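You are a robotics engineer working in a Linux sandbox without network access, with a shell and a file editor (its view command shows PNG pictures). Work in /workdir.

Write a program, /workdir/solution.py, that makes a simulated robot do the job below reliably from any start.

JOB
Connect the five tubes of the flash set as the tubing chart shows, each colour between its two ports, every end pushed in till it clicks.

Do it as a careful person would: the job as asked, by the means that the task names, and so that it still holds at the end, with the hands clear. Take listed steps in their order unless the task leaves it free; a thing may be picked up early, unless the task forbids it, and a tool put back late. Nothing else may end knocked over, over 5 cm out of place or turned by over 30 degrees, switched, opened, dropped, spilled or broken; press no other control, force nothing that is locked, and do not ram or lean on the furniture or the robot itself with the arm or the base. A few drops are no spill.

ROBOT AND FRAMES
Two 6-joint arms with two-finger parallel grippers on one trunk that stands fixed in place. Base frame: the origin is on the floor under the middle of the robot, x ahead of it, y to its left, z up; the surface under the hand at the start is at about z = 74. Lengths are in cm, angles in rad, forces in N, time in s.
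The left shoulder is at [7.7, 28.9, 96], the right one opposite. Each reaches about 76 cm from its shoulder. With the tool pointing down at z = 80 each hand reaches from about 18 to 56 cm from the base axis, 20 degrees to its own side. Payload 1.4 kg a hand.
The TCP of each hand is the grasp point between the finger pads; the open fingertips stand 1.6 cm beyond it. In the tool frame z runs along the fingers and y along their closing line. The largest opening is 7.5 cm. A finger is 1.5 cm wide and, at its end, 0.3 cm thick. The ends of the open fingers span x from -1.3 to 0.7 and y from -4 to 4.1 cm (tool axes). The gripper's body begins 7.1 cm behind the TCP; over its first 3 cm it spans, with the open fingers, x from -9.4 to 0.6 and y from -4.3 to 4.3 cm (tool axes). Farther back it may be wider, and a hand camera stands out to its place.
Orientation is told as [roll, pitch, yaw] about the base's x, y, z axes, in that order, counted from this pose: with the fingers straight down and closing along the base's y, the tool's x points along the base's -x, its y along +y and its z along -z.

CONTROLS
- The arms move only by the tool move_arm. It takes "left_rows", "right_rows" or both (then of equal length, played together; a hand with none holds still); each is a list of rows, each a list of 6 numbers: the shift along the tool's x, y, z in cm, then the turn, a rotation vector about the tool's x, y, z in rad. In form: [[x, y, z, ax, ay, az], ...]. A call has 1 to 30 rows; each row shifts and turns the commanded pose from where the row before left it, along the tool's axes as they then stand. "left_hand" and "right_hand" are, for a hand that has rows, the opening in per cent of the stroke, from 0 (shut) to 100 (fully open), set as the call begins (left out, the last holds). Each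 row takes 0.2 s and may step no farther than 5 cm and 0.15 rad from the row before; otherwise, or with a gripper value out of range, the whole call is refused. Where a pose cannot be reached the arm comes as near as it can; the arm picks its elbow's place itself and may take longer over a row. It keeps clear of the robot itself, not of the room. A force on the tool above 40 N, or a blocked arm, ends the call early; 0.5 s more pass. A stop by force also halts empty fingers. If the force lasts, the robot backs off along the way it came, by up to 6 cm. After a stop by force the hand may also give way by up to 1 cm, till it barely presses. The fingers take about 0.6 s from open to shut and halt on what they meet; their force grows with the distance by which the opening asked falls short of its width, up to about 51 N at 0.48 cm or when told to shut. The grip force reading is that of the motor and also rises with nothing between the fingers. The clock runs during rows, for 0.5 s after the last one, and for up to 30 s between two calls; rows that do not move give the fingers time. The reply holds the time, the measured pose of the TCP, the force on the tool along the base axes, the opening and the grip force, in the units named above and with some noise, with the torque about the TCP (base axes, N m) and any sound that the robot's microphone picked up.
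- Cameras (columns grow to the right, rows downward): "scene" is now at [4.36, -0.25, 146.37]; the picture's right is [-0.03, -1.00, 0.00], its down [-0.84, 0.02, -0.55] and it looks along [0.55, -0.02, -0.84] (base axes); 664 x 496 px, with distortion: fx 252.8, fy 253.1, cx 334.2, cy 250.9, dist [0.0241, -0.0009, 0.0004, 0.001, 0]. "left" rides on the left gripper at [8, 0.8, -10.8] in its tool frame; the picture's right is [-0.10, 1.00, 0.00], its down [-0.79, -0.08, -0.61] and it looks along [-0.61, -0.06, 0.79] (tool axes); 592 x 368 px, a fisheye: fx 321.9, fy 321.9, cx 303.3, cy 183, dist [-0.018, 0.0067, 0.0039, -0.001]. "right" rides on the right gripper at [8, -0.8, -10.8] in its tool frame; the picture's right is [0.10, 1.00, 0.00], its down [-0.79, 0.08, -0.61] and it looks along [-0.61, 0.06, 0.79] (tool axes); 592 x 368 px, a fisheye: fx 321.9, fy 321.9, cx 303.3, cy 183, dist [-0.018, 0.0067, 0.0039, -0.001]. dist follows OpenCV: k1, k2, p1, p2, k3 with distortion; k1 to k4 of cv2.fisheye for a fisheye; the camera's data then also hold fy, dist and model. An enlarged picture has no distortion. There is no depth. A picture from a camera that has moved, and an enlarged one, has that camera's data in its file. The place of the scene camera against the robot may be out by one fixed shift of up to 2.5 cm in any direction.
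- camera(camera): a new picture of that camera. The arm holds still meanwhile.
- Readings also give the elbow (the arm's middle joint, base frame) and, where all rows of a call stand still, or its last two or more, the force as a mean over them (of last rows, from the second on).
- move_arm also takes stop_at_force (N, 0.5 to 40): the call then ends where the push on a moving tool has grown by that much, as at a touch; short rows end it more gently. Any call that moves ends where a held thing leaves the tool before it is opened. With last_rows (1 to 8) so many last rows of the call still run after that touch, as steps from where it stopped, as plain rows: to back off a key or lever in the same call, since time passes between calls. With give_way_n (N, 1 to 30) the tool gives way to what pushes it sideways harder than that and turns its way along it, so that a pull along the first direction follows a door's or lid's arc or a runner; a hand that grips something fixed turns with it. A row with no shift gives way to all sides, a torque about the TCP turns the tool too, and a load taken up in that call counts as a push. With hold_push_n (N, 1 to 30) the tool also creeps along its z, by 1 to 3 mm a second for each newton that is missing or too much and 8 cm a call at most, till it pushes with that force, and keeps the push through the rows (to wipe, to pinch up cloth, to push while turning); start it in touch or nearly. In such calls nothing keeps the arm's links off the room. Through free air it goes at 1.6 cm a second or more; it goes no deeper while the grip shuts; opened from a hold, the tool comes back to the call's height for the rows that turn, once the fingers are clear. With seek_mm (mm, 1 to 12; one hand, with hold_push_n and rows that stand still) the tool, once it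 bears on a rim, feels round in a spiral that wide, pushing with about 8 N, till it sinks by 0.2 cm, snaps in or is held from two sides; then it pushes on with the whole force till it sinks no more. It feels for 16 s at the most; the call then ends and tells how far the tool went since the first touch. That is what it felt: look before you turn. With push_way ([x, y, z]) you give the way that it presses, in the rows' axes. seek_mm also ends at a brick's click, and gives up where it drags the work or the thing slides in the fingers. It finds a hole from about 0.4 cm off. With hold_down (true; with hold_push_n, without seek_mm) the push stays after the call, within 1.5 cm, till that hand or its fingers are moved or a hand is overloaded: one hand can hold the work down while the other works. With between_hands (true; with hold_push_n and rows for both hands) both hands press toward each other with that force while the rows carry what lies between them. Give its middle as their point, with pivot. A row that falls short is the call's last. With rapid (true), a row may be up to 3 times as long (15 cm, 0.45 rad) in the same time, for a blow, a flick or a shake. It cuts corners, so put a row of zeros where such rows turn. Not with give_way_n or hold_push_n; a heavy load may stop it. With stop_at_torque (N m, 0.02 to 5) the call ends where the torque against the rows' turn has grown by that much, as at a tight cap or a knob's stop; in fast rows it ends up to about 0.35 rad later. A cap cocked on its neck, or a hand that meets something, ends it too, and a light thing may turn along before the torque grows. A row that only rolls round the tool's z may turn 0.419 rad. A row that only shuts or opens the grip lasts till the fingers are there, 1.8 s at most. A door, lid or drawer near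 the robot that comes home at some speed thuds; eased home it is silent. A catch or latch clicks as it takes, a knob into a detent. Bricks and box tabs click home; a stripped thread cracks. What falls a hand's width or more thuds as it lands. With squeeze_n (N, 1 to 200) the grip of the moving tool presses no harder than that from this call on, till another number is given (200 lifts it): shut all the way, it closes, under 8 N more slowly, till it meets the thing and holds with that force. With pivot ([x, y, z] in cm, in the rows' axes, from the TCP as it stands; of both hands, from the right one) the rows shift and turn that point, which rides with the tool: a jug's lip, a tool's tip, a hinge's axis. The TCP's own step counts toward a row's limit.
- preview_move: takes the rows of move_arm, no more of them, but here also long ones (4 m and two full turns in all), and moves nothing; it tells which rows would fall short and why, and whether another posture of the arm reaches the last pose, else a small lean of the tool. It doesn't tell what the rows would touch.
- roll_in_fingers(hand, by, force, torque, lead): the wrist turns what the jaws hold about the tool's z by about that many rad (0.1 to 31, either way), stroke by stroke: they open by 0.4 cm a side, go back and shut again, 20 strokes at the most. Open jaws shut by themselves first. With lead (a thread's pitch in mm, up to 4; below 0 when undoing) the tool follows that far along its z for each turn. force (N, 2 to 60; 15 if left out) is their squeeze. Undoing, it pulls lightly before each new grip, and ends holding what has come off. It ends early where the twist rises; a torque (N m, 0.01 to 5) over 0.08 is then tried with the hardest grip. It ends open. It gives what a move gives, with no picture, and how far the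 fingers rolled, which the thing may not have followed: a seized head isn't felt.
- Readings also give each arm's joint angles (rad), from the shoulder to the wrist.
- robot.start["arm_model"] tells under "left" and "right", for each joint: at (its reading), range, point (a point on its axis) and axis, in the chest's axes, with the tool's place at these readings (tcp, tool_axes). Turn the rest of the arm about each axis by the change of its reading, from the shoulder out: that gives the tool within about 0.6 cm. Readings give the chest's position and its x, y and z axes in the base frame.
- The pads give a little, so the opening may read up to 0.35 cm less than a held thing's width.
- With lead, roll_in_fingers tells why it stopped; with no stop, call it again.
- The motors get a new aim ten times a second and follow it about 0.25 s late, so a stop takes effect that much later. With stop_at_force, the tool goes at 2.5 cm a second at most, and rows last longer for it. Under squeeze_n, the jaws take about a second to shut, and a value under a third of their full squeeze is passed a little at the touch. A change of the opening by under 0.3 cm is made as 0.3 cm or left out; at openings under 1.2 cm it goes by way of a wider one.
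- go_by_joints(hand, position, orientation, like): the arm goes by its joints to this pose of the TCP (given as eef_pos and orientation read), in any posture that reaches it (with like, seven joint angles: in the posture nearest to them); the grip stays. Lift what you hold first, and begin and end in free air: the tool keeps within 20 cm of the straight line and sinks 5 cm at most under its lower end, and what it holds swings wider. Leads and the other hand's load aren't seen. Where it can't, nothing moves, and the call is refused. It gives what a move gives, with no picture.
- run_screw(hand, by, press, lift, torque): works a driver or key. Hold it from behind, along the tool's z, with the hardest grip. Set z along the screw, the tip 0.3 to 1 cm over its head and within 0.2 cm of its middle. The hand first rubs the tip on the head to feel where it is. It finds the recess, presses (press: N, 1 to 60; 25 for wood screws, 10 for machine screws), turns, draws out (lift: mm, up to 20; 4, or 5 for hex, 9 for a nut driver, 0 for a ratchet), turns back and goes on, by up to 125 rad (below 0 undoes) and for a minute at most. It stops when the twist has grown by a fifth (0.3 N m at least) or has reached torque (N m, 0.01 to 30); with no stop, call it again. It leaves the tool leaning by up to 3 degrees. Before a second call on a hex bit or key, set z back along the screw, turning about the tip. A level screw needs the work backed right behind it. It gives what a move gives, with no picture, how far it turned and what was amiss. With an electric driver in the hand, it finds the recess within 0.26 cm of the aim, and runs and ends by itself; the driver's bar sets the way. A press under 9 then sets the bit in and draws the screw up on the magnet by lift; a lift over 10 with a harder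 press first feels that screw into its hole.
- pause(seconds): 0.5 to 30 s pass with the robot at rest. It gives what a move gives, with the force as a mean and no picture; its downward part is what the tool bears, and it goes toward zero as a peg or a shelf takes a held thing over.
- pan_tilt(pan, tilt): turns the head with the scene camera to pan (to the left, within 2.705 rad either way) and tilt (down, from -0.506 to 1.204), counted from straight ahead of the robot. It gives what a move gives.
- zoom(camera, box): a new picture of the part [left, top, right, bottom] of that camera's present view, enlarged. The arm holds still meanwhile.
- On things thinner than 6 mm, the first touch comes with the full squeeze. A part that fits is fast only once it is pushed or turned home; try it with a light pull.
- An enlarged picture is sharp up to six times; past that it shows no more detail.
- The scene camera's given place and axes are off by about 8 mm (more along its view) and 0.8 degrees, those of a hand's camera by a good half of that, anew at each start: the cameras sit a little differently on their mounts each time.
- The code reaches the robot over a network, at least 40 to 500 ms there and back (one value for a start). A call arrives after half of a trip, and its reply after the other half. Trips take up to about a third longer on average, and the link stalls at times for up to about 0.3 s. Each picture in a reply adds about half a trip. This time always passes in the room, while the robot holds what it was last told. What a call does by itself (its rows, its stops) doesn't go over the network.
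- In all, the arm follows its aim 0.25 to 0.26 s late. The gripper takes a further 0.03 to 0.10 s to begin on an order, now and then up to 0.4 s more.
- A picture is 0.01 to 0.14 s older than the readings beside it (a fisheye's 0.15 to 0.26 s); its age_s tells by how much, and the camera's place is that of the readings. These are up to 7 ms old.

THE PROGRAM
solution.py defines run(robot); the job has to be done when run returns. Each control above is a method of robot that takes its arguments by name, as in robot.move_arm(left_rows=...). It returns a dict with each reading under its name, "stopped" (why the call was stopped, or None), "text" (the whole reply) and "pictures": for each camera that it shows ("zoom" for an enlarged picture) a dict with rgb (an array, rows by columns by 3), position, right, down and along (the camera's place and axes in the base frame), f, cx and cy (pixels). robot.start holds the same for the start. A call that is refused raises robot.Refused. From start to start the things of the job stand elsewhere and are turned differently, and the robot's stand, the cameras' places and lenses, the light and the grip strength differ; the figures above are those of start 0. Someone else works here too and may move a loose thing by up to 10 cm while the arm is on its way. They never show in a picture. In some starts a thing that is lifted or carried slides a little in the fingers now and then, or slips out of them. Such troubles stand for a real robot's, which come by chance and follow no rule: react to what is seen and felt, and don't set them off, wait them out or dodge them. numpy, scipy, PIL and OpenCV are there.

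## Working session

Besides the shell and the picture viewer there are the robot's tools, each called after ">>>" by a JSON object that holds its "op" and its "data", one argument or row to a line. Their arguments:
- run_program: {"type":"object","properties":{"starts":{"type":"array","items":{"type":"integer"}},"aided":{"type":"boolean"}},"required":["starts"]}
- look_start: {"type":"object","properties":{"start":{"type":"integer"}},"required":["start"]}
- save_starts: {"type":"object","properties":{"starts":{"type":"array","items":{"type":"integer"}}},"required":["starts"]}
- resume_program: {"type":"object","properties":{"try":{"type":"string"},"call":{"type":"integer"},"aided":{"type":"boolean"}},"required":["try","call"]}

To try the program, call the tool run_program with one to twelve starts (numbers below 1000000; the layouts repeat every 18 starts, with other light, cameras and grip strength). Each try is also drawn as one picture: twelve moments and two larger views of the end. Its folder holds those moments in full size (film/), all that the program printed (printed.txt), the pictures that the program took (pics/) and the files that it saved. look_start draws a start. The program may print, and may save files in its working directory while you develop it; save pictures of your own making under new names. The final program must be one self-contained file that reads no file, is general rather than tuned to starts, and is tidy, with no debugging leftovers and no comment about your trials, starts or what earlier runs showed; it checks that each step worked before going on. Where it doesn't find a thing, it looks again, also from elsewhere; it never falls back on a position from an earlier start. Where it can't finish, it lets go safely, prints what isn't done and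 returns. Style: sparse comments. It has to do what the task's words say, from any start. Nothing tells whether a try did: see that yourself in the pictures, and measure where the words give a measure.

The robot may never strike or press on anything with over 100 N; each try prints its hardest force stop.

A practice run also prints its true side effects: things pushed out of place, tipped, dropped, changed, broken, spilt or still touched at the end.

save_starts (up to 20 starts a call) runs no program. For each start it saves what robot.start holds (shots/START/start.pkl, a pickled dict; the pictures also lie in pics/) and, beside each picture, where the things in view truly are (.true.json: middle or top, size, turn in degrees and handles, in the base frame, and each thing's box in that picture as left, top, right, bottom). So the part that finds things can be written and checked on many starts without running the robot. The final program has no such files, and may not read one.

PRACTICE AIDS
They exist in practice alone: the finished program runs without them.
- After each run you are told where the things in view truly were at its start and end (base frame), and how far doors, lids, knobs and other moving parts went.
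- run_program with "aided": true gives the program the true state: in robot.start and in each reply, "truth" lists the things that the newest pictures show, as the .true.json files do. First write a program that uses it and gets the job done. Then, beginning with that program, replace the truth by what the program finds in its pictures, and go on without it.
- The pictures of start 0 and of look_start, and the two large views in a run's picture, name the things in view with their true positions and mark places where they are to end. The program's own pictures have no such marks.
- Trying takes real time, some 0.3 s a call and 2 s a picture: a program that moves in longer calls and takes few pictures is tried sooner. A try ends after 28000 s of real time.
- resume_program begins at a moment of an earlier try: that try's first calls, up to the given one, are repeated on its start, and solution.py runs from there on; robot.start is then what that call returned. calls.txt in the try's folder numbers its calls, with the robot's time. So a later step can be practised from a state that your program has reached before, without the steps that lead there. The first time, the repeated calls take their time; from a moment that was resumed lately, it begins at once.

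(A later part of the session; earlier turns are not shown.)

```bash
cd /workdir && sed -n 1,420p job.py
```

```text
from scene import *

CHART = {"red": ("SOLVENTS A", "PUMP A"), "blue": ("SOLVENTS B", "PUMP B"), "green": ("DETECTOR IN", "COLUMN OUT"),
         "yellow": ("PUMP OUT", "COLUMN IN"), "black": ("DETECTOR OUT", "COLLECT IN")}
LENGTHS = {"red": 32, "blue": 32, "green": 38, "yellow": 39.5, "black": 40.5}
TILT, STEEP, BEHIND, OPEN = 0.7, 0.2, 0.3, 2.3
FRONT_VIEW = [100, 30, 510, 300]


def finger_points():
    levels = [-7.1, -5.4, -4.8, -3.8, -2.1, -0.9, 0.3, 1.6]
    fronts, thicknesses = [-9.5, -9.5, -7.6, -5.6, -3.6, -2.3, -1.0, -0.1], [2.3, 2.3, 1.9, 1.4, 0.9, 0.7, 0.5, 0.3]
    slices = []
    for z in np.linspace(levels[0], levels[-1], 15):
        front = np.interp(z, levels, fronts)
        slices.append(grid(np.linspace(front, TIP[0], 3 - int(front)), [np.interp(z, levels, thicknesses)], [z]))
    return np.vstack(slices)


FINGER = finger_points()
HOUSING = np.vstack([grid(np.linspace(-9.5, 0.6, 7), np.linspace(-4.3, 4.3, 6), [-7.1, -10.1]),
                     grid(np.linspace(3.5, 10, 5), np.linspace(-2.6, 2.6, 4), [-10.6, -13.6])])


def pose_at(point, z, yaw, tilt, lean=0.0):
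    return vec(point[0], point[1], z, wrap(yaw), tilt, lean)


def bearing_of(v):
    return np.arctan2(v[1], v[0])


def other_port(colour, port):
    return next(p for p in CHART[colour] if p != port)


@dataclass
class Hold:
    """A place to take a tube by: its plug, or the tube itself at some distance behind the plug."""
    plug: Plug
    point: np.ndarray
    yaw: float
    behind: float

    @classmethod
    def of(cls, plug, behind=BEHIND):
        return cls(plug, plug.centre - behind * heading(plug.yaw), plug.yaw, behind)

    @property
    def width(self):
        return 2 * RADIUS if self.behind < BODY else 0.5

    @property
    def gap(self):
        return self.width + 1.0


@dataclass
class Step:
    cost: float
    kind: str
    arm: Arm
    hold: Hold
    start: np.ndarray
    end: object


class Planner:
    """Weighs what can be done with the tubes as they lie."""

    def __init__(self, arms, edges):
        self.arms, self.edges = arms, edges
        self.filled, self.tries = set(), Counter()
        self.plan, self.loose = None, []

    def room(self, pose, gap):
        """The least distance from the set and the plugs in it as the hand comes down to this pose."""
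        finger = FINGER + gap / 2 * Y
        p, R = frame(pose)
        x, y, z = (p + np.vstack([finger, finger * (1, -1, 1), HOUSING]) @ R.T).T
        beside = np.maximum(y - MODULES[0][0], MODULES[-1][1] - y)
        housing = np.maximum(np.maximum(-x, z - SET_TOP), beside)
        behind = np.maximum(2.5 - x, np.minimum(beside, 28 - y)) + 2 * (z > 12)
        apart = np.minimum(housing, behind)
        over = np.minimum(x + 4.5, 0)**2 + np.maximum(z - PORT_Z, 0)**2
        for port in self.filled:
            apart = np.minimum(apart, np.sqrt(over + (y - PORTS[port])**2) - 0.9)
        return apart.min()

    def crowding(self, colour, point, yaw, across, length):
        """How much of the strips to both sides of a point is taken by tubes of other colours."""
        across = np.linspace(*across, 5)
        spots = grid(np.linspace(-length, length, 7), np.r_[across, -across], [0]) @ rot(yaw * Z).T
        return self.plan.read(self.plan.others[colour], spots + vec(point[0], point[1], 0)).mean()

    def trouble(self, hold):
        """The cost of other tubes under the fingers, or across what is to be lifted."""
        plug = hold.plug
        beside = self.crowding(plug.colour, hold.point, hold.yaw, (hold.width / 2, hold.gap / 2 + 0.5), 0.7)
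        across = self.crowding(plug.colour, plug.centre, plug.yaw, (0.05, 0.3), BODY)
        return 25 * beside + 12 * across + 0.6 * abs(hold.behind - BEHIND)**0.5

    def fits(self, arm, pose, gap):
        return arm.reaches(pose) and arm.reaches(raised(pose, CLEAR), 0.04) and self.room(pose, gap) > 0.35

    @staticmethod
    def port_pose(port, back=0.0):
        return vec(-BODY - BEHIND - back, PORTS[port], PORT_Z - 0.5, 0, TILT, 0)

    def path(self, arm, start, end):
        """Poses for carrying from above start to above end, as low as the set allows; None if there are none."""
        path = np.linspace(start, end, 10)
        path[1:-1, 0] = np.minimum(path[1:-1, 0], -5.5)
        if abs(end[3] - start[3]) < 2.2:
            for z in (4.5, 6.5, 9):
                poses = [raised(pose, z) for pose in path]
                if all(arm.reaches(pose, 0.03) and self.room(pose, 1.4) > 0.5 for pose in poses[1:-1]):
                    return poses
        return None

    def can_connect(self, arm, point, yaw, port, slack=0.0):
        there = self.port_pose(port)
        return (arm.reaches(there + 1.2 * np.eye(6)[0]) and arm.reaches(raised(there, CLEAR), 0.04)
                and all(self.fits(arm, pose_at(point, 0, yaw + turn, TILT), OPEN) for turn in {-slack, slack}))

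    def mate(self, plug):
        """Where the tube's other end lies."""
        others = (p.centre for p in self.loose if p.colour == plug.colour and p is not plug)
        return next(others, plug.centre - LENGTHS[plug.colour] * heading(plug.yaw))

    def port_for(self, plug):
        """The port for this end with which the tube does not cross itself, the way to its
        other port (1 is left), and whether that one is filled already."""
        ports = CHART[plug.colour]
        free = [port for port in ports if port not in self.filled]
        port = free[0] if plug.centre[1] > self.mate(plug)[1] else free[-1]
        return port, -1 if port == ports[0] else 1, len(free) == 1

    def tail_cost(self, plug, mate):
        """The cost of connecting this end first, by what becomes of the end that lies at mate."""
        port, side, _ = self.port_for(plug)
        length = LENGTHS[plug.colour]
        pushed = length - 9 - side * (mate[1] - PORTS[port])
        landing = vec(np.clip(mate[0], -13, -7), PORTS[port] + side * (length - 9), 0)
        served = any(self.can_connect(arm, landing, side * 1.4, other_port(plug.colour, port)) for arm in self.arms)
        return (0.15 * max(pushed - 5, 0)**2 + 2.5 * (not served)
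                + 6 * self.crowding(plug.colour, landing, np.pi / 2, (0.2, 1.8), 2.0))

    def connections(self, plug):
        port, _, second = self.port_for(plug)
        cost = 3 * (1 - plug.score) + 3 * self.tries[plug.colour, port, "connect"]
        cost += 0 if second else self.tail_cost(plug, self.mate(plug))
        for hold in [Hold.of(plug, behind) for behind in (0.0, BEHIND, 0.7)]:
            start = pose_at(hold.point, 0, hold.yaw, TILT)
            for arm in self.arms:
                if self.can_connect(arm, hold.point, hold.yaw, port) and self.path(arm, start, self.port_pose(port, 4)):
                    stretch = 0.02 * abs(PORTS[port] - arm.side * 30 + arm.rig.calibration.x[1])
                    yield Step(cost + self.trouble(hold) + stretch, "connect", arm, hold, start, port)

    def holds(self, plug, length):
        yield from (Hold.of(plug, behind) for behind in (-0.4, BEHIND, 0.8))
        for k, spot in list(enumerate(self.plan.cable(plug, length)))[2::2]:
            yield Hold(plug, vec(*spot[:2], 0), spot[2], 2.3 + k / 2)

    def grasps(self, plug, length):
        """Ways to take this end steeply from above, the best first."""
        found = []
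        for hold in self.holds(plug, length):
            for arm in self.arms:
                for yaw in (hold.yaw, hold.yaw + np.pi):
                    leans = [0, -0.2 * np.sign(np.sin(yaw))]
                    pose = next((p for p in (pose_at(hold.point, 0, yaw, STEEP, lean) for lean in leans)
                                 if self.fits(arm, p, hold.gap)), None)
                    if pose is not None:
                        found.append((self.trouble(hold) + 2 * abs(pose[5]), arm, hold, pose))
        return sorted(found, key=lambda grasp: grasp[0])

    def places(self, plug):
        """Free spots where this end would stay as it is put down, the best first."""
        port, side, second = self.port_for(plug)
        length, mate, found = LENGTHS[plug.colour], self.mate(plug), []
        others = np.array([p.centre for p in self.loose if p.colour != plug.colour]).reshape(-1, 3)
        for spot in grid(np.arange(self.edges[0] + 4, -4.9, 1.25), np.arange(self.edges[1] + 5, 22, 2), [RADIUS]):
            way = np.linalg.norm(spot - plug.centre)
            if second:
                span = spot - vec(-5, PORTS[other_port(plug.colour, port)], RADIUS)
                taut = np.linalg.norm(span) / (length - 3.7)
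                if not 0.5 < taut < 0.92 or side * span[1] > -8:
                    continue
                yaws, cost = [bearing_of(span) + side * 0.85 * np.sqrt(6 * (1 - taut))], 0
            else:
                drawn = np.linalg.norm(spot - mate) - length
                if drawn < -1.5:
                    continue
                line = unit(spot - mate - np.clip(drawn, 0, length - 5) * 0.5 * unit(plug.centre - mate))
                along = np.clip((spot - others) @ line, 0, length)
                cost = 1.0 * (np.linalg.norm(spot - along[:, None] * line - others, axis=1) < 1.8).sum()
                cost += 0.15 * max(side * (PORTS[port] - spot[1]) - 5 + 2 * length * (side * line[1] > 0) - 9, 0)**2
                yaws = [bearing_of(line), bearing_of(line) + side * 0.45]
            for k, yaw in enumerate(yaws if way > 2.5 else []):
                crowd = self.crowding(plug.colour, spot - heading(yaw), yaw, (0.2, 2.4), 3.2)
                found.append((cost + 0.03 * way + 25 * crowd + 0.05 * abs(spot[0] + 10) + 0.4 * k, spot, yaw))
        return sorted(found, key=lambda place: place[0])[:120]

    def shifts(self, plug):
        """Moves of this end to where a hand can connect it from."""
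        port = self.port_for(plug)[0]
        grasps = self.grasps(plug, 3.5)[:8]
        for cost, spot, yaw in self.places(plug) if grasps else []:
            if cost < 8 and any(self.can_connect(arm, spot, yaw, port, 0.2) for arm in self.arms):
                for extra, arm, hold, start in grasps:
                    end = pose_at(spot - hold.behind * heading(yaw), 0, yaw + start[3] - hold.yaw, STEEP)
                    if self.fits(arm, end, hold.gap) and self.path(arm, start, end):
                        cost += 2 + extra + 3 * self.tries[plug.colour, port, "shift"]
                        yield Step(cost, "shift", arm, hold, start, end)
                        return

    def pulls(self, plug):
        """Short pulls on the tube that draw this end back and toward the middle of the bench."""
        port = self.port_for(plug)[0]
        for extra, arm, hold, start in self.grasps(plug, 12):
            point = hold.point - 3 * heading(hold.yaw) + np.clip(-9.5 - hold.point[0], -6, 6) * X
            end = pose_at(point, 0, start[3], STEEP)
            if point[1] > self.edges[1] + 4 and self.fits(arm, end, hold.gap):
                yield Step(4 + extra + 3 * self.tries[plug.colour, port, "pull"], "pull", arm, hold, start, end)

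    def rakes(self, plug):
        """Strokes of the shut fingers that draw a tube away from the set's front."""
        port = self.port_for(plug)[0]
        for hold in self.holds(plug, 9):
            if hold.behind < BODY or hold.point[0] < -4:
                continue
            for arm in self.arms:
                for side in (-1, 1):
                    start = vec(min(hold.point[0] + 1.1, -0.45), hold.point[1], 0, side * np.pi / 2, 0.1, -side * 0.4)
                    end = np.r_[-6.5, start[1:]]
                    if (self.room(start, 0) > 0.1 and self.room(end, 0) > 0.5 and arm.reaches(raised(start, CLEAR))
                            and arm.reaches(start) and arm.reaches(end)):
                        cost = 5.5 + 0.2 * hold.behind + 3 * max(0, hold.point[0] + 1.5)
                        yield Step(cost + 3 * self.tries[plug.colour, port, "rake"], "rake", arm, hold, start, end)

    def best_for(self, colour):
        plugs = [plug for plug in self.loose if plug.colour == colour]
        leading = [p for p in plugs if self.port_for(p)[2] or self.tail_cost(p, self.mate(p)) < 8] or plugs
        best = None
        for least, offers in ((0, self.connections), (2.5, self.shifts), (5, self.pulls), (6, self.rakes)):
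            if best is None or best.cost > least:
                steps = [step for plug in leading for step in offers(plug)] + ([best] if best else [])
                best = min(steps, key=lambda step: step.cost, default=None)
        return best

    def choose(self):
        """Tubes go in the chart's order; a begun one is finished first, one at the front is freed early."""
        best, lowest = None, np.inf
        for rank, (colour, ports) in enumerate(CHART.items()):
            step = self.best_for(colour)
            if step is not None:
                at_front = step.kind != "connect" and step.hold.plug.centre[0] > -4.5
                cost = step.cost + (-4 if self.filled & set(ports) else -5 if at_front else 1.5 * rank)
                print(f" {colour[:3]}:{step.kind[:4]} {step.cost:.1f}", end="")  # DBG
                if cost < lowest:
                    best, lowest = step, cost
        if best is not None:
            self.tries[best.hold.plug.colour, self.port_for(best.hold.plug)[0], best.kind] += 1
        return best


class Job:
    def __init__(self, robot):
        self.rig = Rig(robot)
        self.scene = View(robot.start["pictures"]["scene"])
        self.scene_pose, self.planner = None, None

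    def overview(self):
        boxes = [self.scene.box(grid([27, 60], [y - 22, y + 22], [BENCH_Z])) for y in (40, 0, -40)]
        return [View(self.rig.zoom("scene", box)) for box in boxes]

    def find_set(self):
        for arm in self.rig.arms:
            arm.park()
        views = self.overview()
        origin, yaw, R, t, count = locate_set(views)
        self.scene_pose = R, t
        self.rig.calibration = Calibration({a.hand: a.chain for a in self.rig.arms}, origin, yaw)
        plan = Plan([v.at(R, t) for v in views], (-30, -90), (0, 30))
        edges = (plan.x[plan.plain[:, 300:900].mean(1) > 0.5, 0].min(),
                 plan.y[0, plan.plain[150:290].mean(0) > 0.5].min())
        self.planner = Planner(self.rig.arms, edges)

    def calibrate(self, arm):
        calibration, views, readings = self.rig.calibration, [], []
        for y, x, z, yaw, tilt in [(14, -11, 9, 0, 0.6), (22, -8, 6, 0, 0.7), (8, -7, 5, 0, 0.7), (-4, -8, 6, -0.5, 0.5),
                                   (2, -9, 6, 0.6, 0.5), (14, -10, 9, 0, 0.2), (20, -8, 6, -0.8, 0.6)]:
            pose = vec(x, np.clip(arm.side * y - calibration.x[1], -54, -3), z, arm.side * yaw, tilt, 0)
            if not arm.reaches(pose):
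                continue
            if views:
                arm.move(pose, rest=2)
            else:
                arm.reach_out(pose, STROKE)
            views.append(arm.look(FRONT_VIEW))
            readings.append(arm.reading())
            self.sight(arm, views[-1], readings[-1], 3.0 if calibration.sightings_of(arm.hand) else 6.0)
        calibration.sightings = [s for s in calibration.sightings if s[0] != arm.hand]
        arm.shift = find_fingertips(views, arm.sense("finger_gap"))
        seen = sum(self.sight(arm, view.at(*arm.mount()), reading, 3.0) for view, reading in zip(views, readings))
        print(arm.hand, seen, len(views), arm.shift, calibration.x[:4])  # DBG
        arm.park()

    def sight(self, arm, view, reading, reach):
        """Adds what a hand's picture shows of the set's front to the calibration."""
        p, R = self.rig.calibration.true_pose(arm.hand, *reading)
        R, t, information, count = sight_front(view.at(R @ view.R, p + R @ view.t), reach, (reach / 3, 0.05))
        if count > 40:
            self.rig.calibration.add(arm.hand, reading, (view.R, view.t), R, t, information)
        return count > 40

    def tip_error(self, arm):
        """How far the fingertips are seen to be from where the calibration puts them."""
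        view = arm.look(FRONT_VIEW)
        prior = arm.in_set(view)
        R, t, information, count = fit_front([prior], prior, (0.35, 0.03))
        if count < 40:
            return np.zeros(3)
        self.rig.calibration.add(arm.hand, arm.reading(), arm.mount(), R, t, information)
        return t + R @ view.R.T @ (TIP - view.t) - arm.tip()

    def survey(self):
        planner = self.planner
        plan = Plan([v.at(*self.scene_pose) for v in self.overview()], (-24, -80), (5, 34))
        beside = (plan.y > MODULES[0][0] + 0.6) | (plan.y < MODULES[-1][1] - 0.6)
        free = (plan.x > planner.edges[0]) & (plan.y > planner.edges[1]) & ((plan.x < -0.5) | beside)
        for colour, ports in CHART.items():
            for port in planner.filled & set(ports):
                seat = vec(-BODY, PORTS[port], PORT_Z)
                score = plan.likeness(colour, seat[None] * (1, 1, 0), PORT_Z)[0]
                if score < 0.7: print(f"  ({port} {score:.2f})", end="")  # DBG
                if score < 0.4:
                    planner.filled.remove(port)
                else:
                    x, y, _ = on_level(plan.eye, seat, RADIUS)
                    free &= np.hypot(plan.x - x, plan.y - y) > 1.3
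        planner.plan, planner.loose = plan, []
        for colour, ports in CHART.items():
            count = len(set(ports) - planner.filled)
            if count:
                planner.loose += [plug for plug in plan.plugs(colour, free) if plug.score > 0.6][:count]
        print("loose", *[f"{p.colour[:3]}({p.centre[0]:.1f},{p.centre[1]:.1f},{np.degrees(p.yaw):.0f}|{p.score:.2f})" for p in planner.loose])  # DBG

    def look_again(self, arm, hold):
        """The shift and turn of a hold from where it was, as the hand's camera sees it."""
        p, R = arm.frame()
        view = arm.in_set(arm.look_at(R.T @ (hold.point - p), 5))
        plan, plug = Plan([view], hold.point[:2] - 6, hold.point[:2] + 6), hold.plug
        if hold.behind < BODY:
            pose, score = climb(partial(plan.likeness, plug.colour), [*plug.centre[:2], plug.yaw], (0.5, 0.5, 0.1), 7, 300)
            seen = Hold.of(Plug(plug.colour, vec(*pose[:2], RADIUS), pose[2]), hold.behind)
            shift, turn = seen.point - hold.point, wrap(seen.yaw - hold.yaw)
        else:
            sideways = np.linspace(-0.9, 0.9, 19)
            spots = grid(sideways, np.linspace(-1, 1, 9), [0])[:, [1, 0, 2]] @ rot(hold.yaw * Z).T + hold.point
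            spots = on_level(plan.eye, spots * (1, 1, 0) + 0.25 * Z, RADIUS).reshape(len(sideways), -1, 3)
            shows = ndimage.uniform_filter1d(plan.read(plan.shows[plug.colour], spots).mean(1), 5)
            shift, turn = sideways[(shows - 0.1 * np.abs(sideways)).argmax()] * heading(hold.yaw + np.pi / 2), 0
            score = shows.max()
        print(f" seen {shift[0]:.2f},{shift[1]:.2f},{turn:.2f}|{score:.2f}", end="")  # DBG
        if score < 0.5 or np.linalg.norm(shift) > 1.5:
            raise Halted(f"the {plug.colour} tube is not where it was")
        return vec(*shift[:2], 0, turn, 0, 0)

    def take(self, step):
        arm, hold, pose = step.arm, step.hold, step.start
        hover = np.r_[pose[:2], 6, pose[3], min(pose[4], 0.45), pose[5]]
        arm.reach_out(hover if self.planner.fits(arm, hover, hold.gap) else raised(pose, CLEAR), hold.gap)
        pose = pose + self.look_again(arm, hold)
        if self.planner.room(pose, hold.gap) < 0.1 or not arm.reaches(pose, 0.02):
            raise Halted("there is no room for the hand")
        arm.move(raised(pose, 5), raised(pose, 2.1), step=2, rest=1)
        arm.settle(0.1, 2)
        height = arm.touch_down()
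        print(" down", np.round(arm.tip() - pose[:3], 2), f'F{arm.sense("mean force")[2]:.0f}', end="")  # DBG
        if height > 0.95:
            raise Halted("the fingers landed on something")
        gap = arm.grip(0)
        print(" gap", gap, end="")  # DBG
        if not hold.width - 0.35 < gap < hold.width + 0.2:
            raise Halted(f"the fingers did not close on the {hold.plug.colour} tube")
        return pose

    def carry(self, arm, poses):
        gap = arm.sense("finger_gap")
        arm.move(*poses, step=2.5, turn=0.12, rest=2)
        if arm.sense("finger_gap") < 0.6 * gap:
            raise Halted("the tube slipped out")

    def put_down(self, arm, gap):
        arm.nudge((0.5 - arm.tip()[2]) * Z, step=0.4, rest=1)
        arm.grip(gap + 0.3)

    def shift(self, step):
        start = self.take(step)
        path = self.planner.path(step.arm, step.start, step.end)
        self.carry(step.arm, [raised(start, path[0][2]), *path[1:], raised(step.end, 1.8)])
        self.put_down(step.arm, step.hold.gap)

    def pull(self, step):
        self.carry(step.arm, [raised(self.take(step), 1.8), raised(step.end, 1.8)])
        self.put_down(step.arm, step.hold.gap)

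    def rake(self, step):
        arm = step.arm
        arm.reach_out(raised(step.start, CLEAR) - np.eye(6)[0], 0)
        arm.move(raised(step.start, 2.1) - 0.3 * np.eye(6)[0], step=1.5, rest=1)
        arm.goal = raised(step.start, 2.1)
        arm.settle(0.1, 2)
        height = arm.touch_down()
        print(" down", np.round(arm.tip() - step.start[:3], 2), arm.sense("mean force"), end="")  # DBG
        arm.goal = raised(step.end, height)
        arm.nudge((step.end[0] - step.start[0]) * X + 0.08 * Z, step=0.6, rest=1)
```

```bash
cd /workdir && sed -n 421,900p job.py; cat dev.py
```

```text
    def held(self, arm, hold):
        """The nose and the axis of the plug between the fingers, in the hand's frame."""
        axes = attitude(0, TILT).T
        centre = TIP + axes @ vec(hold.behind, 0, 0.55)
        view = arm.look_at(centre, 2.2)
        for guess in (0, 0.4, -0.35):
            middle, axis, score = fit_held(view, centre + guess * axes[:, 2], axes)
            print(f"\n   held {(middle - centre) @ axes} p {-np.degrees(axis @ axes[:, 2]):.1f} y {np.degrees(axis @ axes[:, 1]):.1f}|{score:.2f}", end="")  # DBG
            if score > 0.33:
                return middle + NOSE * axis, axis
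        return centre + NOSE * axes[:, 0], axes[:, 0]

    def connect(self, step):
        arm, port, planner = step.arm, step.end, self.planner
        ready = planner.port_pose(port, 4)
        start = self.take(step)
        path = planner.path(arm, step.start, ready)
        self.carry(arm, [raised(start, path[0][2]), *path[1:], ready])
        for dy, dz in ((0, 0), (0, 0.2), (0, -0.2), (0.25, 0), (-0.25, 0)):
            nose, axis = self.held(arm, step.hold)
            level = attitude(0, TILT) @ axis
            tilt = TILT - np.arcsin(level[2])
            pose = vec(0, 0, 0, -bearing_of(level), np.clip(tilt, 0.6, 0.92), 0)
            error = self.tip_error(arm)
            pose[:3] = vec(-0.5, PORTS[port] + dy, PORT_Z + dz) - attitude(*pose[3:]) @ (nose - TIP) - error
            home = pose + 1.4 * np.eye(6)[0]
            print(" err", error, f"room {planner.room(home, 1.3):.1f}", end="")  # DBG
            if abs(tilt - pose[4]) > 0.06 or planner.room(home, 1.3) < 0 or not arm.reaches(home, 0.02):
                raise Halted("the plug sits askew in the fingers")
            arm.move(pose - 0.7 * np.eye(6)[0], pose, step=0.8, rest=1)
            arm.settle(0.06)
            if self.push(arm, nose):
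                planner.filled.add(port)
                arm.grip(2.6)
                return
            self.carry(arm, [pose - 1.0 * np.eye(6)[0], ready])
        raise Halted(f"the {step.hold.plug.colour} plug did not click into {port}")

    def push(self, arm, nose):
        """Pushes the held plug ahead, harder while it goes in, and rocks it if need be. True at its click."""
        (p, R), start = arm.aim, arm.tip()[0]
        ahead = heading(self.rig.calibration.x[3])
        self.rig.sounds.clear()
        arm.drive([(p + 0.6 * ahead, R)], step=0.3, rest=1)
        stages = [(force, 0 * Y) for force in (2, 5, 8, 11, 13.5, 16, 18)]
        stages += [(18, turn) for turn in (-0.06 * Y, 0.06 * Y, 0.06 * Z, -0.06 * Z, -0.12 * Y)]
        depths = []
        for force, turn in stages:
            point = p + R @ nose + (arm.tip()[0] - start - 0.025 * force + 0.15) * ahead
            arm.press((point - rot(turn) @ R @ nose, rot(turn) @ R), nose, force * ahead)
            depths.append(arm.tip()[0] - start - 0.5)
            on_rim = force == 8 and depths[-1] - depths[0] < 0.27 and depths[-1] < 0.45
            if on_rim or self.rig.heard("snap", "click"):
                break
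        print(" push", np.array(depths), self.rig.sounds, arm.sense("mean force").round(), end="")  # DBG
        clicked = self.rig.heard("snap", "click")
        arm.drive([(p + (1.4 if clicked else 0.5) * ahead, R)], step=1.0, rest=1)
        return clicked

    def let_go(self, arm):
        """Lays down whatever the hand holds, clear of the set, and opens."""
        if arm.goal is not None and arm.sense("grip_force") > 5 and arm.sense("finger_gap") > 0.12:
            tip = arm.tip()
            if tip[2] > 1.0:
                clear = np.r_[min(tip[0], -6.5), tip[1:], arm.goal[3], min(arm.goal[4], TILT), arm.goal[5]]
                arm.move(clear, raised(clear, 1.8), step=1, rest=1)
                self.put_down(arm, OPEN)
        if arm.goal is not None and arm.sense("grip_force") > 5:
            arm.grip(max(arm.sense("finger_gap") + 0.6, 1.3))

    def run(self):
        self.find_set()
        for arm in self.rig.arms:
            self.calibrate(arm)
        for _ in range(26):
            self.survey()
            step = self.planner.choose()
            if step is None:
                break
            print(f"\n[{self.rig.state['time_s']:.0f}] {step.arm.hand} {step.kind} {step.hold.plug.colour} b{step.hold.behind}", step.start[[0, 1, 3, 5]], step.end if step.kind == "connect" else step.end[[0, 1, 3]], end="")  # DBG
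            try:
                getattr(self, step.kind)(step)
            except Halted as reason:
                print("\n  HALTED", str(reason)[:90], end="")  # DBG
                self.let_go(step.arm)
            print()  # DBG
            step.arm.park()
        print("open ports:", set(PORTS) - self.planner.filled)
import os,pickle,time,sys
from job import *
np.set_printoptions(precision=2,suppress=True,linewidth=220)
class Rec:
    """wraps the robot: keeps pictures with the readings beside them, and all calls"""
    def __init__(s,robot):
        s.r=robot;s.start=robot.start;s.Refused=robot.Refused;s.n=0;s.last=robot.start;s.job=None
        os.makedirs('k',exist_ok=True);s.log=open('calls.pkl','wb')
        pickle.dump(robot.start,open('start.pkl','wb'))
    def __getattr__(s,name):
        def f(**k):
            r=getattr(s.r,name)(**k);s.n+=1
            if 'left_eef_pos' in r: s.last=r
            fr=sys._getframe();names=[];info={}
            while fr:
                if fr.f_code.co_filename.endswith('job.py'):
                    names.append(fr.f_code.co_name)
                    for v in('hold','port'):
                        if v in fr.f_locals and 'survey' not in names: info.setdefault(v,fr.f_locals[v])
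                fr=fr.f_back
            read={a:b for a,b in s.last.items() if a not in('pictures','text','truth')}
            j=s.job;cal=j.rig.calibration if j else None
            pickle.dump(dict(n=s.n,name=name,fn=names,read=read,aims=[a.aim for a in j.rig.arms] if j else None,x=cal.x.copy() if cal else None),s.log);s.log.flush()
            for key,p in r.get('pictures',{}).items():
                d=dict(p);d['read']=read;d['truth']=r.get('truth');d['info']=info
                d['rgb']=cv2.imencode('.jpg',p['rgb'][...,::-1],[1,97,cv2.IMWRITE_JPEG_SAMPLING_FACTOR,cv2.IMWRITE_JPEG_SAMPLING_FACTOR_444])[1]
                if cal:
                    d['x']=cal.x.copy();d['filled']=set(j.planner.filled);d['scene_pose']=j.scene_pose;d['edges']=j.planner.edges;d['tries']=dict(j.planner.tries)
                    for a in j.rig.arms:
                        if a.hand==k.get('camera'): d['mount']=a.mount();d['frame']=a.frame()
                pickle.dump(d,open(f"k/{s.n:04d}_{k.get('camera')}_{[n for n in names if n!='overview'][0]}.pkl",'wb'))
            return r
        return f
def run(robot):
    robot=Rec(robot);robot.job=Job(robot);robot.job.run()
```

View /workdir/start0/pics/000_scene.png

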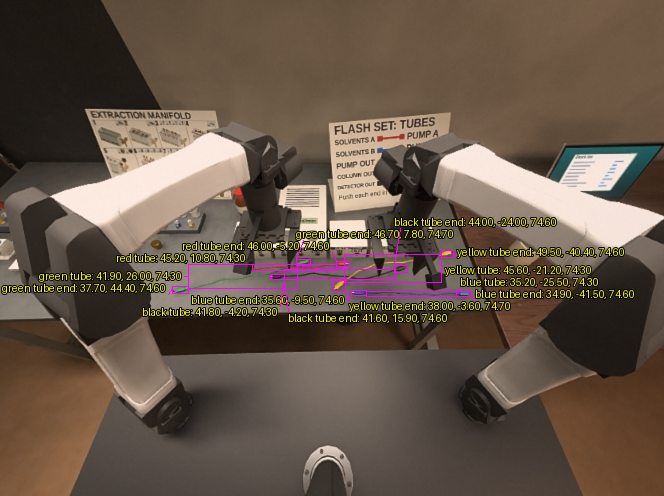

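```bash
cd /workdir && cat t11.py pv.py lg.py show.py t12.py; ls runs; ls
```

```text
from dev import *
A=pickle.load(open('tmp/sv.pkl','rb'))
Y0=[26.75,36.75,26.75,21.75,21.75,36.75,31.75,26.75,26.75]
class R: pass
for s,(vs,tr) in enumerate(A):
    r=R();r.start=pickle.load(open(f'shots/{s}/start.pkl','rb'));j=Job(r)
    j.rig.calibration=Calibration({a.hand:a.chain for a in j.rig.arms},vec(53.5 if s==1 else 48.5,Y0[s],74),0)
    j.overview=lambda:vs;j.scene_pose=vs[0].R,vs[0].t
    j.planner=P=Planner(j.rig.arms,(-18.8,-74.2))
    print(s,''.join('-LRB'[sum(w*(a.reaches(P.port_pose(p,-1.2)) and a.reaches(raised(P.port_pose(p),CLEAR),.04)) for w,a in zip((1,2),P.arms))] for p in PORTS),end=' ')
    t0=time.time();j.survey();t1=time.time()
    for c in CHART:
        st=P.best_for(c)
        if st: print('   ',c,st.kind,st.arm.hand,round(st.cost,1),'b',st.hold.behind,st.start[[0,1,3,5]],st.end if st.kind=='connect' else st.end[[0,1,3]])
        else: print('   ',c,None)
    print('   time',round(t1-t0,1),round(time.time()-t1,1))
"""plan views of all surveys in a run: pv.py RUN [first last step]"""
import sys,glob
from job import *
from base import load
from show import mont
from lg import rundir
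def plan_img(ds,low=(-24,-80),high=(6,34),s=7):
    vs=[View(d).at(*ds[0]['scene_pose']) for d in ds]
    x,y=np.meshgrid(np.arange(high[0],low[0],-1/s),np.arange(high[1],low[1],-1/s),indexing='ij')
    P=np.stack([x,y,np.full_like(x,RADIUS)],-1)
    L=np.array([v.read(v.rgb.astype(np.float32),P) for v in vs]);n=np.isfinite(L).sum(0)
    im=np.nan_to_num(L).sum(0)/np.maximum(n,1)
    return np.clip(im*140/np.median(im[len(im)//2]),0,255).astype(np.uint8)
if __name__=='__main__':
    run=rundir(sys.argv[1]);fs=sorted(glob.glob(run+'/k/*scene_survey.pkl'))
    G=[fs[i:i+3] for i in range(0,len(fs),3)]
    if len(sys.argv)>2: G=G[slice(*map(int,sys.argv[2:]))]
    ims=[];names=[]
    for g in G:
        ds=[load(f) for f in g];ims.append(plan_img(ds));names.append(f"{g[0].split('/')[-1][:4]} t={ds[0]['read']['time_s']:.0f}")
    mont(ims,cols=2,names=names)
import sys,pickle,glob
from job import *
np.set_printoptions(precision=2,suppress=True,linewidth=220)
def calls(run):
    f=open(f'{run}/calls.pkl','rb');out=[]
    while True:
        try: out.append(pickle.load(f))
        except Exception: return out
def rundir(a): return glob.glob(f'/workdir/runs/{a}*')[0]
if __name__=='__main__':
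    run=rundir(sys.argv[1]);C=calls(run);t0,t1=float(sys.argv[2]),float(sys.argv[3]);h=sys.argv[4]
    st=pickle.load(open(run+'/start.pkl','rb'));cal=Calibration({k:Chain(st,k) for k in HANDS},vec(0,0,0),0)
    for c in C:
        r=c['read']
        if t0<=r['time_s']<=t1:
            cal.x=c['x'];R=Rotation.from_euler('xyz',r[h+'_orientation']).as_matrix()@DOWN;q=np.array(r[h+'_joint angles'])[JOINTS]
            p,Rt=cal.true_pose(h,np.array(r[h+'_eef_pos']),R,q);aim=c['aims'][HANDS.index(h)]
            e=Rotation.from_matrix(Rt@DOWN).as_euler('yxz')
            print(c['n'],r['time_s'],'/'.join(c['fn'][:2]),'tip',p+Rt@TIP,'ytl',vec(e[2],-e[0],e[1]),'lag',aim[0]-r[h+'_eef_pos'],round(np.linalg.norm(rotvec(aim[1]@R.T)),2),'q',q,'F',r[h+'_contact_force'],r[h+'_finger_gap'],r.get('heard',''),(r['stopped'] or '')[:70])
import sys,glob
from base import *
def mont(ims,out='/workdir/tmp/m.png',cols=3,scale=1.0,names=None):
    ims=[cv2.resize(i,None,fx=scale,fy=scale,interpolation=cv2.INTER_AREA if scale<1 else cv2.INTER_CUBIC) for i in ims]
    w=max(i.shape[1] for i in ims);h=max(i.shape[0] for i in ims)
    W=np.zeros((h*((len(ims)+cols-1)//cols),w*min(cols,len(ims)),3),np.uint8)
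    for k,i in enumerate(ims):
        i=np.ascontiguousarray(i if i.ndim==3 else np.dstack([i]*3))
        if names: cv2.putText(i,names[k],(3,12),0,0.45,(255,0,255),1)
        W[(k//cols)*h:(k//cols)*h+i.shape[0],(k%cols)*w:(k%cols)*w+i.shape[1]]=i
    cv2.imwrite(out,W[...,::-1])
if __name__=='__main__':
    a=sys.argv;fs=a[3:]
    ims=[]
    for f in fs:
        i=load(f)['rgb'] if f.endswith('pkl') else cv2.imread(f)[...,::-1]
        if 'left' in f or 'right' in f: i=i[::-1,::-1]
        ims.append(i)
    mont(ims,cols=int(a[1]),scale=float(a[2]),names=[f.split('start')[-1][:-4] for f in fs])
from scene import *
import pickle
from show import mont
A=pickle.load(open('tmp/sv.pkl','rb'))
ims=[]
for vs,tr in A:
    low,high,s=(-24,-80),(8,40),6.5
    x,y=np.meshgrid(np.arange(high[0],low[0],-1/s),np.arange(high[1],low[1],-1/s),indexing='ij')
    P=np.stack([x,y,np.full_like(x,RADIUS)],-1)
    L=np.array([v.read(v.rgb.astype(np.float32),P) for v in vs]);n=np.isfinite(L).sum(0)
    im=np.nan_to_num(L).sum(0)/np.maximum(n,1)
    ims.append(np.clip(im*140/np.median(im[len(im)//2]),0,255).astype(np.uint8))
mont(ims,cols=2,names=[str(i) for i in range(9)])
002_start9
003_start0
004_start0
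004_start1
004_start2
004_start3
004_start4
004_start5
004_start6
004_start7
004_start8
005_start3
006_start4
007_start4
008_start4
009_start4
010_start4
__pycache__
base.py
core.py
dev.py
exp8.py
exp9.py
job.py
lg.py
mont.py
panel.py
pics
pv.py
runs
scene.py
shots
show.py
solution.py
start0
t1.py
t10.py
t11.py
t12.py
t13.py
t14.py
t15.py
t16.py
t17.py
t2.py
t3.py
t4.py
t5.py
t6.py
t7.py
t8.py
t9.py
tmp
```

```bash
cd /workdir && python t12.py && python t11.py
```

```text
0 LLBBBBBRRR loose red(-4.3,0.0,94|0.94) red(-2.5,-31.9,-86|0.93) blu(-12.9,-36.4,87|0.97) blu(-13.6,-68.2,-91|0.97) gre(-10.8,17.6,101|0.96) gre(-1.7,-19.1,-74|0.96) yel(-10.4,-30.5,129|0.94) yel(1.0,-67.2,-75|0.84) bla(-4.5,-50.8,-71|0.90) bla(-6.9,-11.0,92|0.90)
    red shift left 3.0 b 0.3 [-4.24 -0.26  1.63  0.  ] [-14.83   4.5    1.47]
    blue shift left 3.4 b 0.3 [-12.87 -36.68  -1.63   0.  ] [-11.19  -5.46  -2.07]
    green pull left 6.0 b 11.3 [-5.74 -8.56 -1.29  0.  ] [-10.34  -5.68  -1.29]
    yellow shift left 2.7 b 0.3 [-10.16 -30.69  -0.89   0.  ] [-10.99  -9.49  -1.38]
    black connect right 0.3 b 0.3 [ -4.62 -50.47  -1.24   0.  ] COLLECT IN
   time 1.1 1.0
1 LLLLLBBBRR loose red(-10.9,-22.0,-100|0.95) red(-5.4,9.5,79|0.95) blu(-11.4,-35.4,85|0.97) blu(-12.8,-67.3,-92|0.97) gre(-5.3,0.4,90|0.95) gre(-1.0,-37.2,-81|0.93) yel(-6.6,-60.9,-95|0.89) yel(-1.9,-21.8,86|0.81) bla(-6.9,-14.5,86|0.90) bla(-3.0,-54.6,-80|0.87)
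    red connect left 0.3 b 0.3 [-10.81 -21.69  -1.74   0.  ] PUMP A
    blue shift left 3.2 b 0.3 [-11.42 -35.68  -1.65   0.  ] [-13.67 -15.47  -1.99]
    green rake left 6.2 b 3.3 [ -0.45 -33.91  -1.57   0.4 ] [ -6.5  -33.91  -1.57]
    yellow shift right 4.8 b 0.3 [ -6.54 -60.62  -1.66   0.  ] [ -9.87 -60.91  -1.32]
    black shift right 4.2 b 0.3 [ -3.05 -54.3   -1.4    0.2 ] [ -9.91 -54.92  -1.19]
   time 1.1 0.7
2 LLBBBBBRRR loose red(-8.9,-15.0,-91|0.96) red(-8.5,17.0,88|0.95) blu(-1.9,-28.3,90|0.97) blu(-7.2,-59.6,-101|0.96) gre(-15.7,-20.0,-93|0.97) gre(-13.4,17.7,85|0.96) yel(-1.3,-58.7,-92|0.77) yel(-1.0,-19.3,91|0.73) bla(-2.8,-50.5,-92|0.86) bla(-0.8,-10.2,80|0.75)
    red connect left 0.4 b 0.3 [ -8.91 -14.72  -1.59   0.  ] PUMP A
    blue rake left 6.2 b 3.3 [ -0.79 -31.64  -1.57   0.4 ] [ -6.5  -31.64  -1.57]
    green pull left 4.0 b 0.3 [-15.69 -19.67  -1.63   0.  ] [ -9.51 -16.68  -1.63]
    yellow rake right 6.8 b 6.3 [ -0.45 -52.44  -1.57   0.4 ] [ -6.5  -52.44  -1.57]
    black rake right 6.2 b 3.3 [ -1.63 -47.16  -1.57   0.4 ] [ -6.5  -47.16  -1.57]
   time 0.8 0.7
3 LLBBBBRRRR loose red(-2.1,11.9,90|0.95) red(-1.2,-20.1,-89|0.85) blu(-13.1,-34.9,88|0.97) blu(-13.7,-66.7,-90|0.96) gre(-13.0,-21.3,-98|0.97) gre(-7.0,16.1,79|0.96) yel(-8.1,-31.5,95|0.92) yel(-4.3,-70.7,-84|0.86) bla(-3.1,-44.4,-88|0.90) bla(-4.7,-4.0,90|0.90)
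    red shift left 2.7 b 0.3 [-2.13 11.64  1.57  0.  ] [-11.09   8.5    1.45]
    blue shift left 4.3 b 0.3 [-13.12 -35.16  -1.61   0.2 ] [ -7.47 -11.45  -2.16]
    green shift right 3.1 b 0.3 [-12.96 -20.97   1.42   0.  ] [-11.04 -56.9    1.55]
    yellow connect right 0.8 b 0.3 [ -8.11 -31.76   1.66   0.  ] PUMP OUT
    black shift right 3.0 b 0.3 [ -3.11 -44.13  -1.53   0.2 ] [ -9.77 -62.9   -1.68]
   time 0.7 0.4
4 LLBBBBRRRR loose red(-7.8,-18.9,-93|0.96) red(-6.2,13.1,86|0.95) blu(-11.8,-37.4,84|0.96) blu(-14.1,-69.2,-93|0.96) gre(-13.5,-18.3,-95|0.97) gre(-10.2,19.3,83|0.96) yel(-8.0,-27.8,87|0.94) yel(-9.5,-67.2,-91|0.90) bla(-5.9,-39.2,-93|0.90) bla(-3.0,1.1,85|0.89)
    red connect left 0.4 b 0.3 [-6.21 12.78  1.5   0.  ] SOLVENTS A
    blue pull right 4.0 b 0.3 [-11.78 -37.74   1.47   0.  ] [ -9.81 -40.72   1.47]
    green shift right 4.2 b 0.3 [-13.49 -18.02   1.48   0.  ] [-14.91 -44.92   1.95]
    yellow connect right 0.7 b 0.3 [ -8.02 -28.09   1.52   0.  ] PUMP OUT
    black shift right 3.8 b 0.3 [ -5.89 -38.95  -1.63   0.  ] [ -6.17 -52.92  -1.17]
   time 0.7 0.6
5 LLLLBBBBBR loose red(-4.1,9.6,94|0.94) red(-1.2,-22.3,-84|0.84) blu(-11.2,-37.8,85|0.97) blu(-12.9,-69.6,-93|0.96) gre(-5.7,19.1,75|0.95) gre(-14.1,-17.7,-102|0.94) yel(-2.8,-70.5,-92|0.87) yel(-1.6,-31.0,87|0.82) bla(-6.2,-49.9,-89|0.92) bla(-6.4,-9.4,88|0.92)
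    red shift left 2.5 b 0.3 [-4.03  9.28  1.64  0.  ] [-12.21  14.51   1.88]
    blue shift left 2.9 b 0.3 [-11.18 -38.07  -1.65   0.  ] [ -9.95 -21.46  -2.09]
    green connect left 1.5 b 0.3 [-14.05 -17.42  -1.79   0.  ] COLUMN OUT
    yellow shift right 4.5 b 3.3 [ -1.88 -34.33   1.47  -0.2 ] [-15.25 -36.47   1.43]
    black shift right 2.7 b 0.3 [ -6.24 -49.6   -1.56   0.  ] [ -7.42 -54.93  -1.14]
   time 0.7 0.4
6 LLLBBBBBRR loose red(-11.0,-13.4,-105|0.97) red(-3.6,17.6,75|0.95) blu(-12.6,-35.8,84|0.97) blu(-14.9,-67.7,-94|0.96) gre(-5.9,-28.9,-82|0.97) gre(-15.1,7.7,106|0.97) yel(-8.2,-30.5,95|0.92) yel(-3.8,-69.6,-83|0.91) bla(-4.1,-15.6,90|0.91) bla(-3.4,-56.0,-87|0.91)
    red connect left 0.3 b 0.3 [-10.93 -13.11  -1.83   0.  ] PUMP A
    blue shift left 3.4 b 0.3 [-12.68 -36.14  -1.67   0.  ] [-14.93  -9.47  -2.  ]
    green shift right 3.7 b 0.8 [ -5.99 -28.12   1.7    0.  ] [-10.18 -54.5    2.07]
    yellow connect right 1.4 b 0.7 [ -8.14 -31.16   1.66   0.  ] PUMP OUT
    black shift right 3.8 b 0.3 [ -3.45 -55.73  -1.52   0.2 ] [ -9.76 -68.9   -1.69]
   time 0.7 0.4
7 LLBBBBBRRR loose red(0.2,8.0,84|0.95) red(-2.4,-23.9,-95|0.94) blu(-15.2,-38.0,87|0.97) blu(-15.6,-69.8,-90|0.97) gre(-13.8,-28.5,-88|0.97) gre(-14.1,9.4,89|0.97) yel(-9.0,-23.7,101|0.95) yel(-0.7,-62.2,-77|0.88) bla(-7.1,-41.8,-100|0.89) bla(-2.7,-1.6,85|0.88)
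    red shift left 2.9 b 0.3 [ 0.13  7.69  1.47 -0.2 ] [-9.74 14.51  1.79]
    blue shift left 3.2 b 0.3 [-15.25 -38.3   -1.62   0.  ] [ -9.96 -13.45  -2.15]
    green shift right 2.9 b 0.3 [-13.77 -28.15   1.6    0.  ] [ -9.95 -44.94   2.11]
    yellow connect right 0.8 b 0.3 [ -8.98 -23.96   1.76   0.  ] PUMP OUT
    black pull left 6.2 b 13.3 [ -5.98 -28.52  -1.7    0.  ] [ -9.11 -25.54  -1.7 ]
   time 0.7 0.6
8 LLBBBBBRRR loose red(-11.1,-18.9,-92|0.96) red(-10.1,13.1,87|0.96) blu(-13.4,-61.3,-111|0.97) blu(-1.5,-31.6,62|0.95) gre(-7.7,-19.2,-91|0.97) gre(-6.5,18.6,86|0.96) yel(-2.3,-64.6,-89|0.91) yel(-3.2,-25.2,88|0.89) bla(-5.9,-5.9,89|0.91) bla(-5.5,-46.3,-89|0.88)
    red connect left 0.2 b 0.3 [-10.13  12.77   1.51   0.  ] SOLVENTS A
    blue rake left 6.2 b 3.3 [ -2.01 -34.5   -1.57   0.4 ] [ -6.5  -34.5   -1.57]
    green shift right 3.7 b 0.3 [ -7.69 -18.89   1.55  -0.2 ] [ -8.54 -60.9    1.55]
    yellow shift left 2.9 b 0.3 [ -3.17 -25.45  -1.6    0.2 ] [-13.47 -25.49  -1.29]
    black shift right 2.5 b 0.3 [ -5.54 -45.99  -1.56   0.  ] [ -9.78 -62.9   -1.65]
   time 0.7 0.5
```

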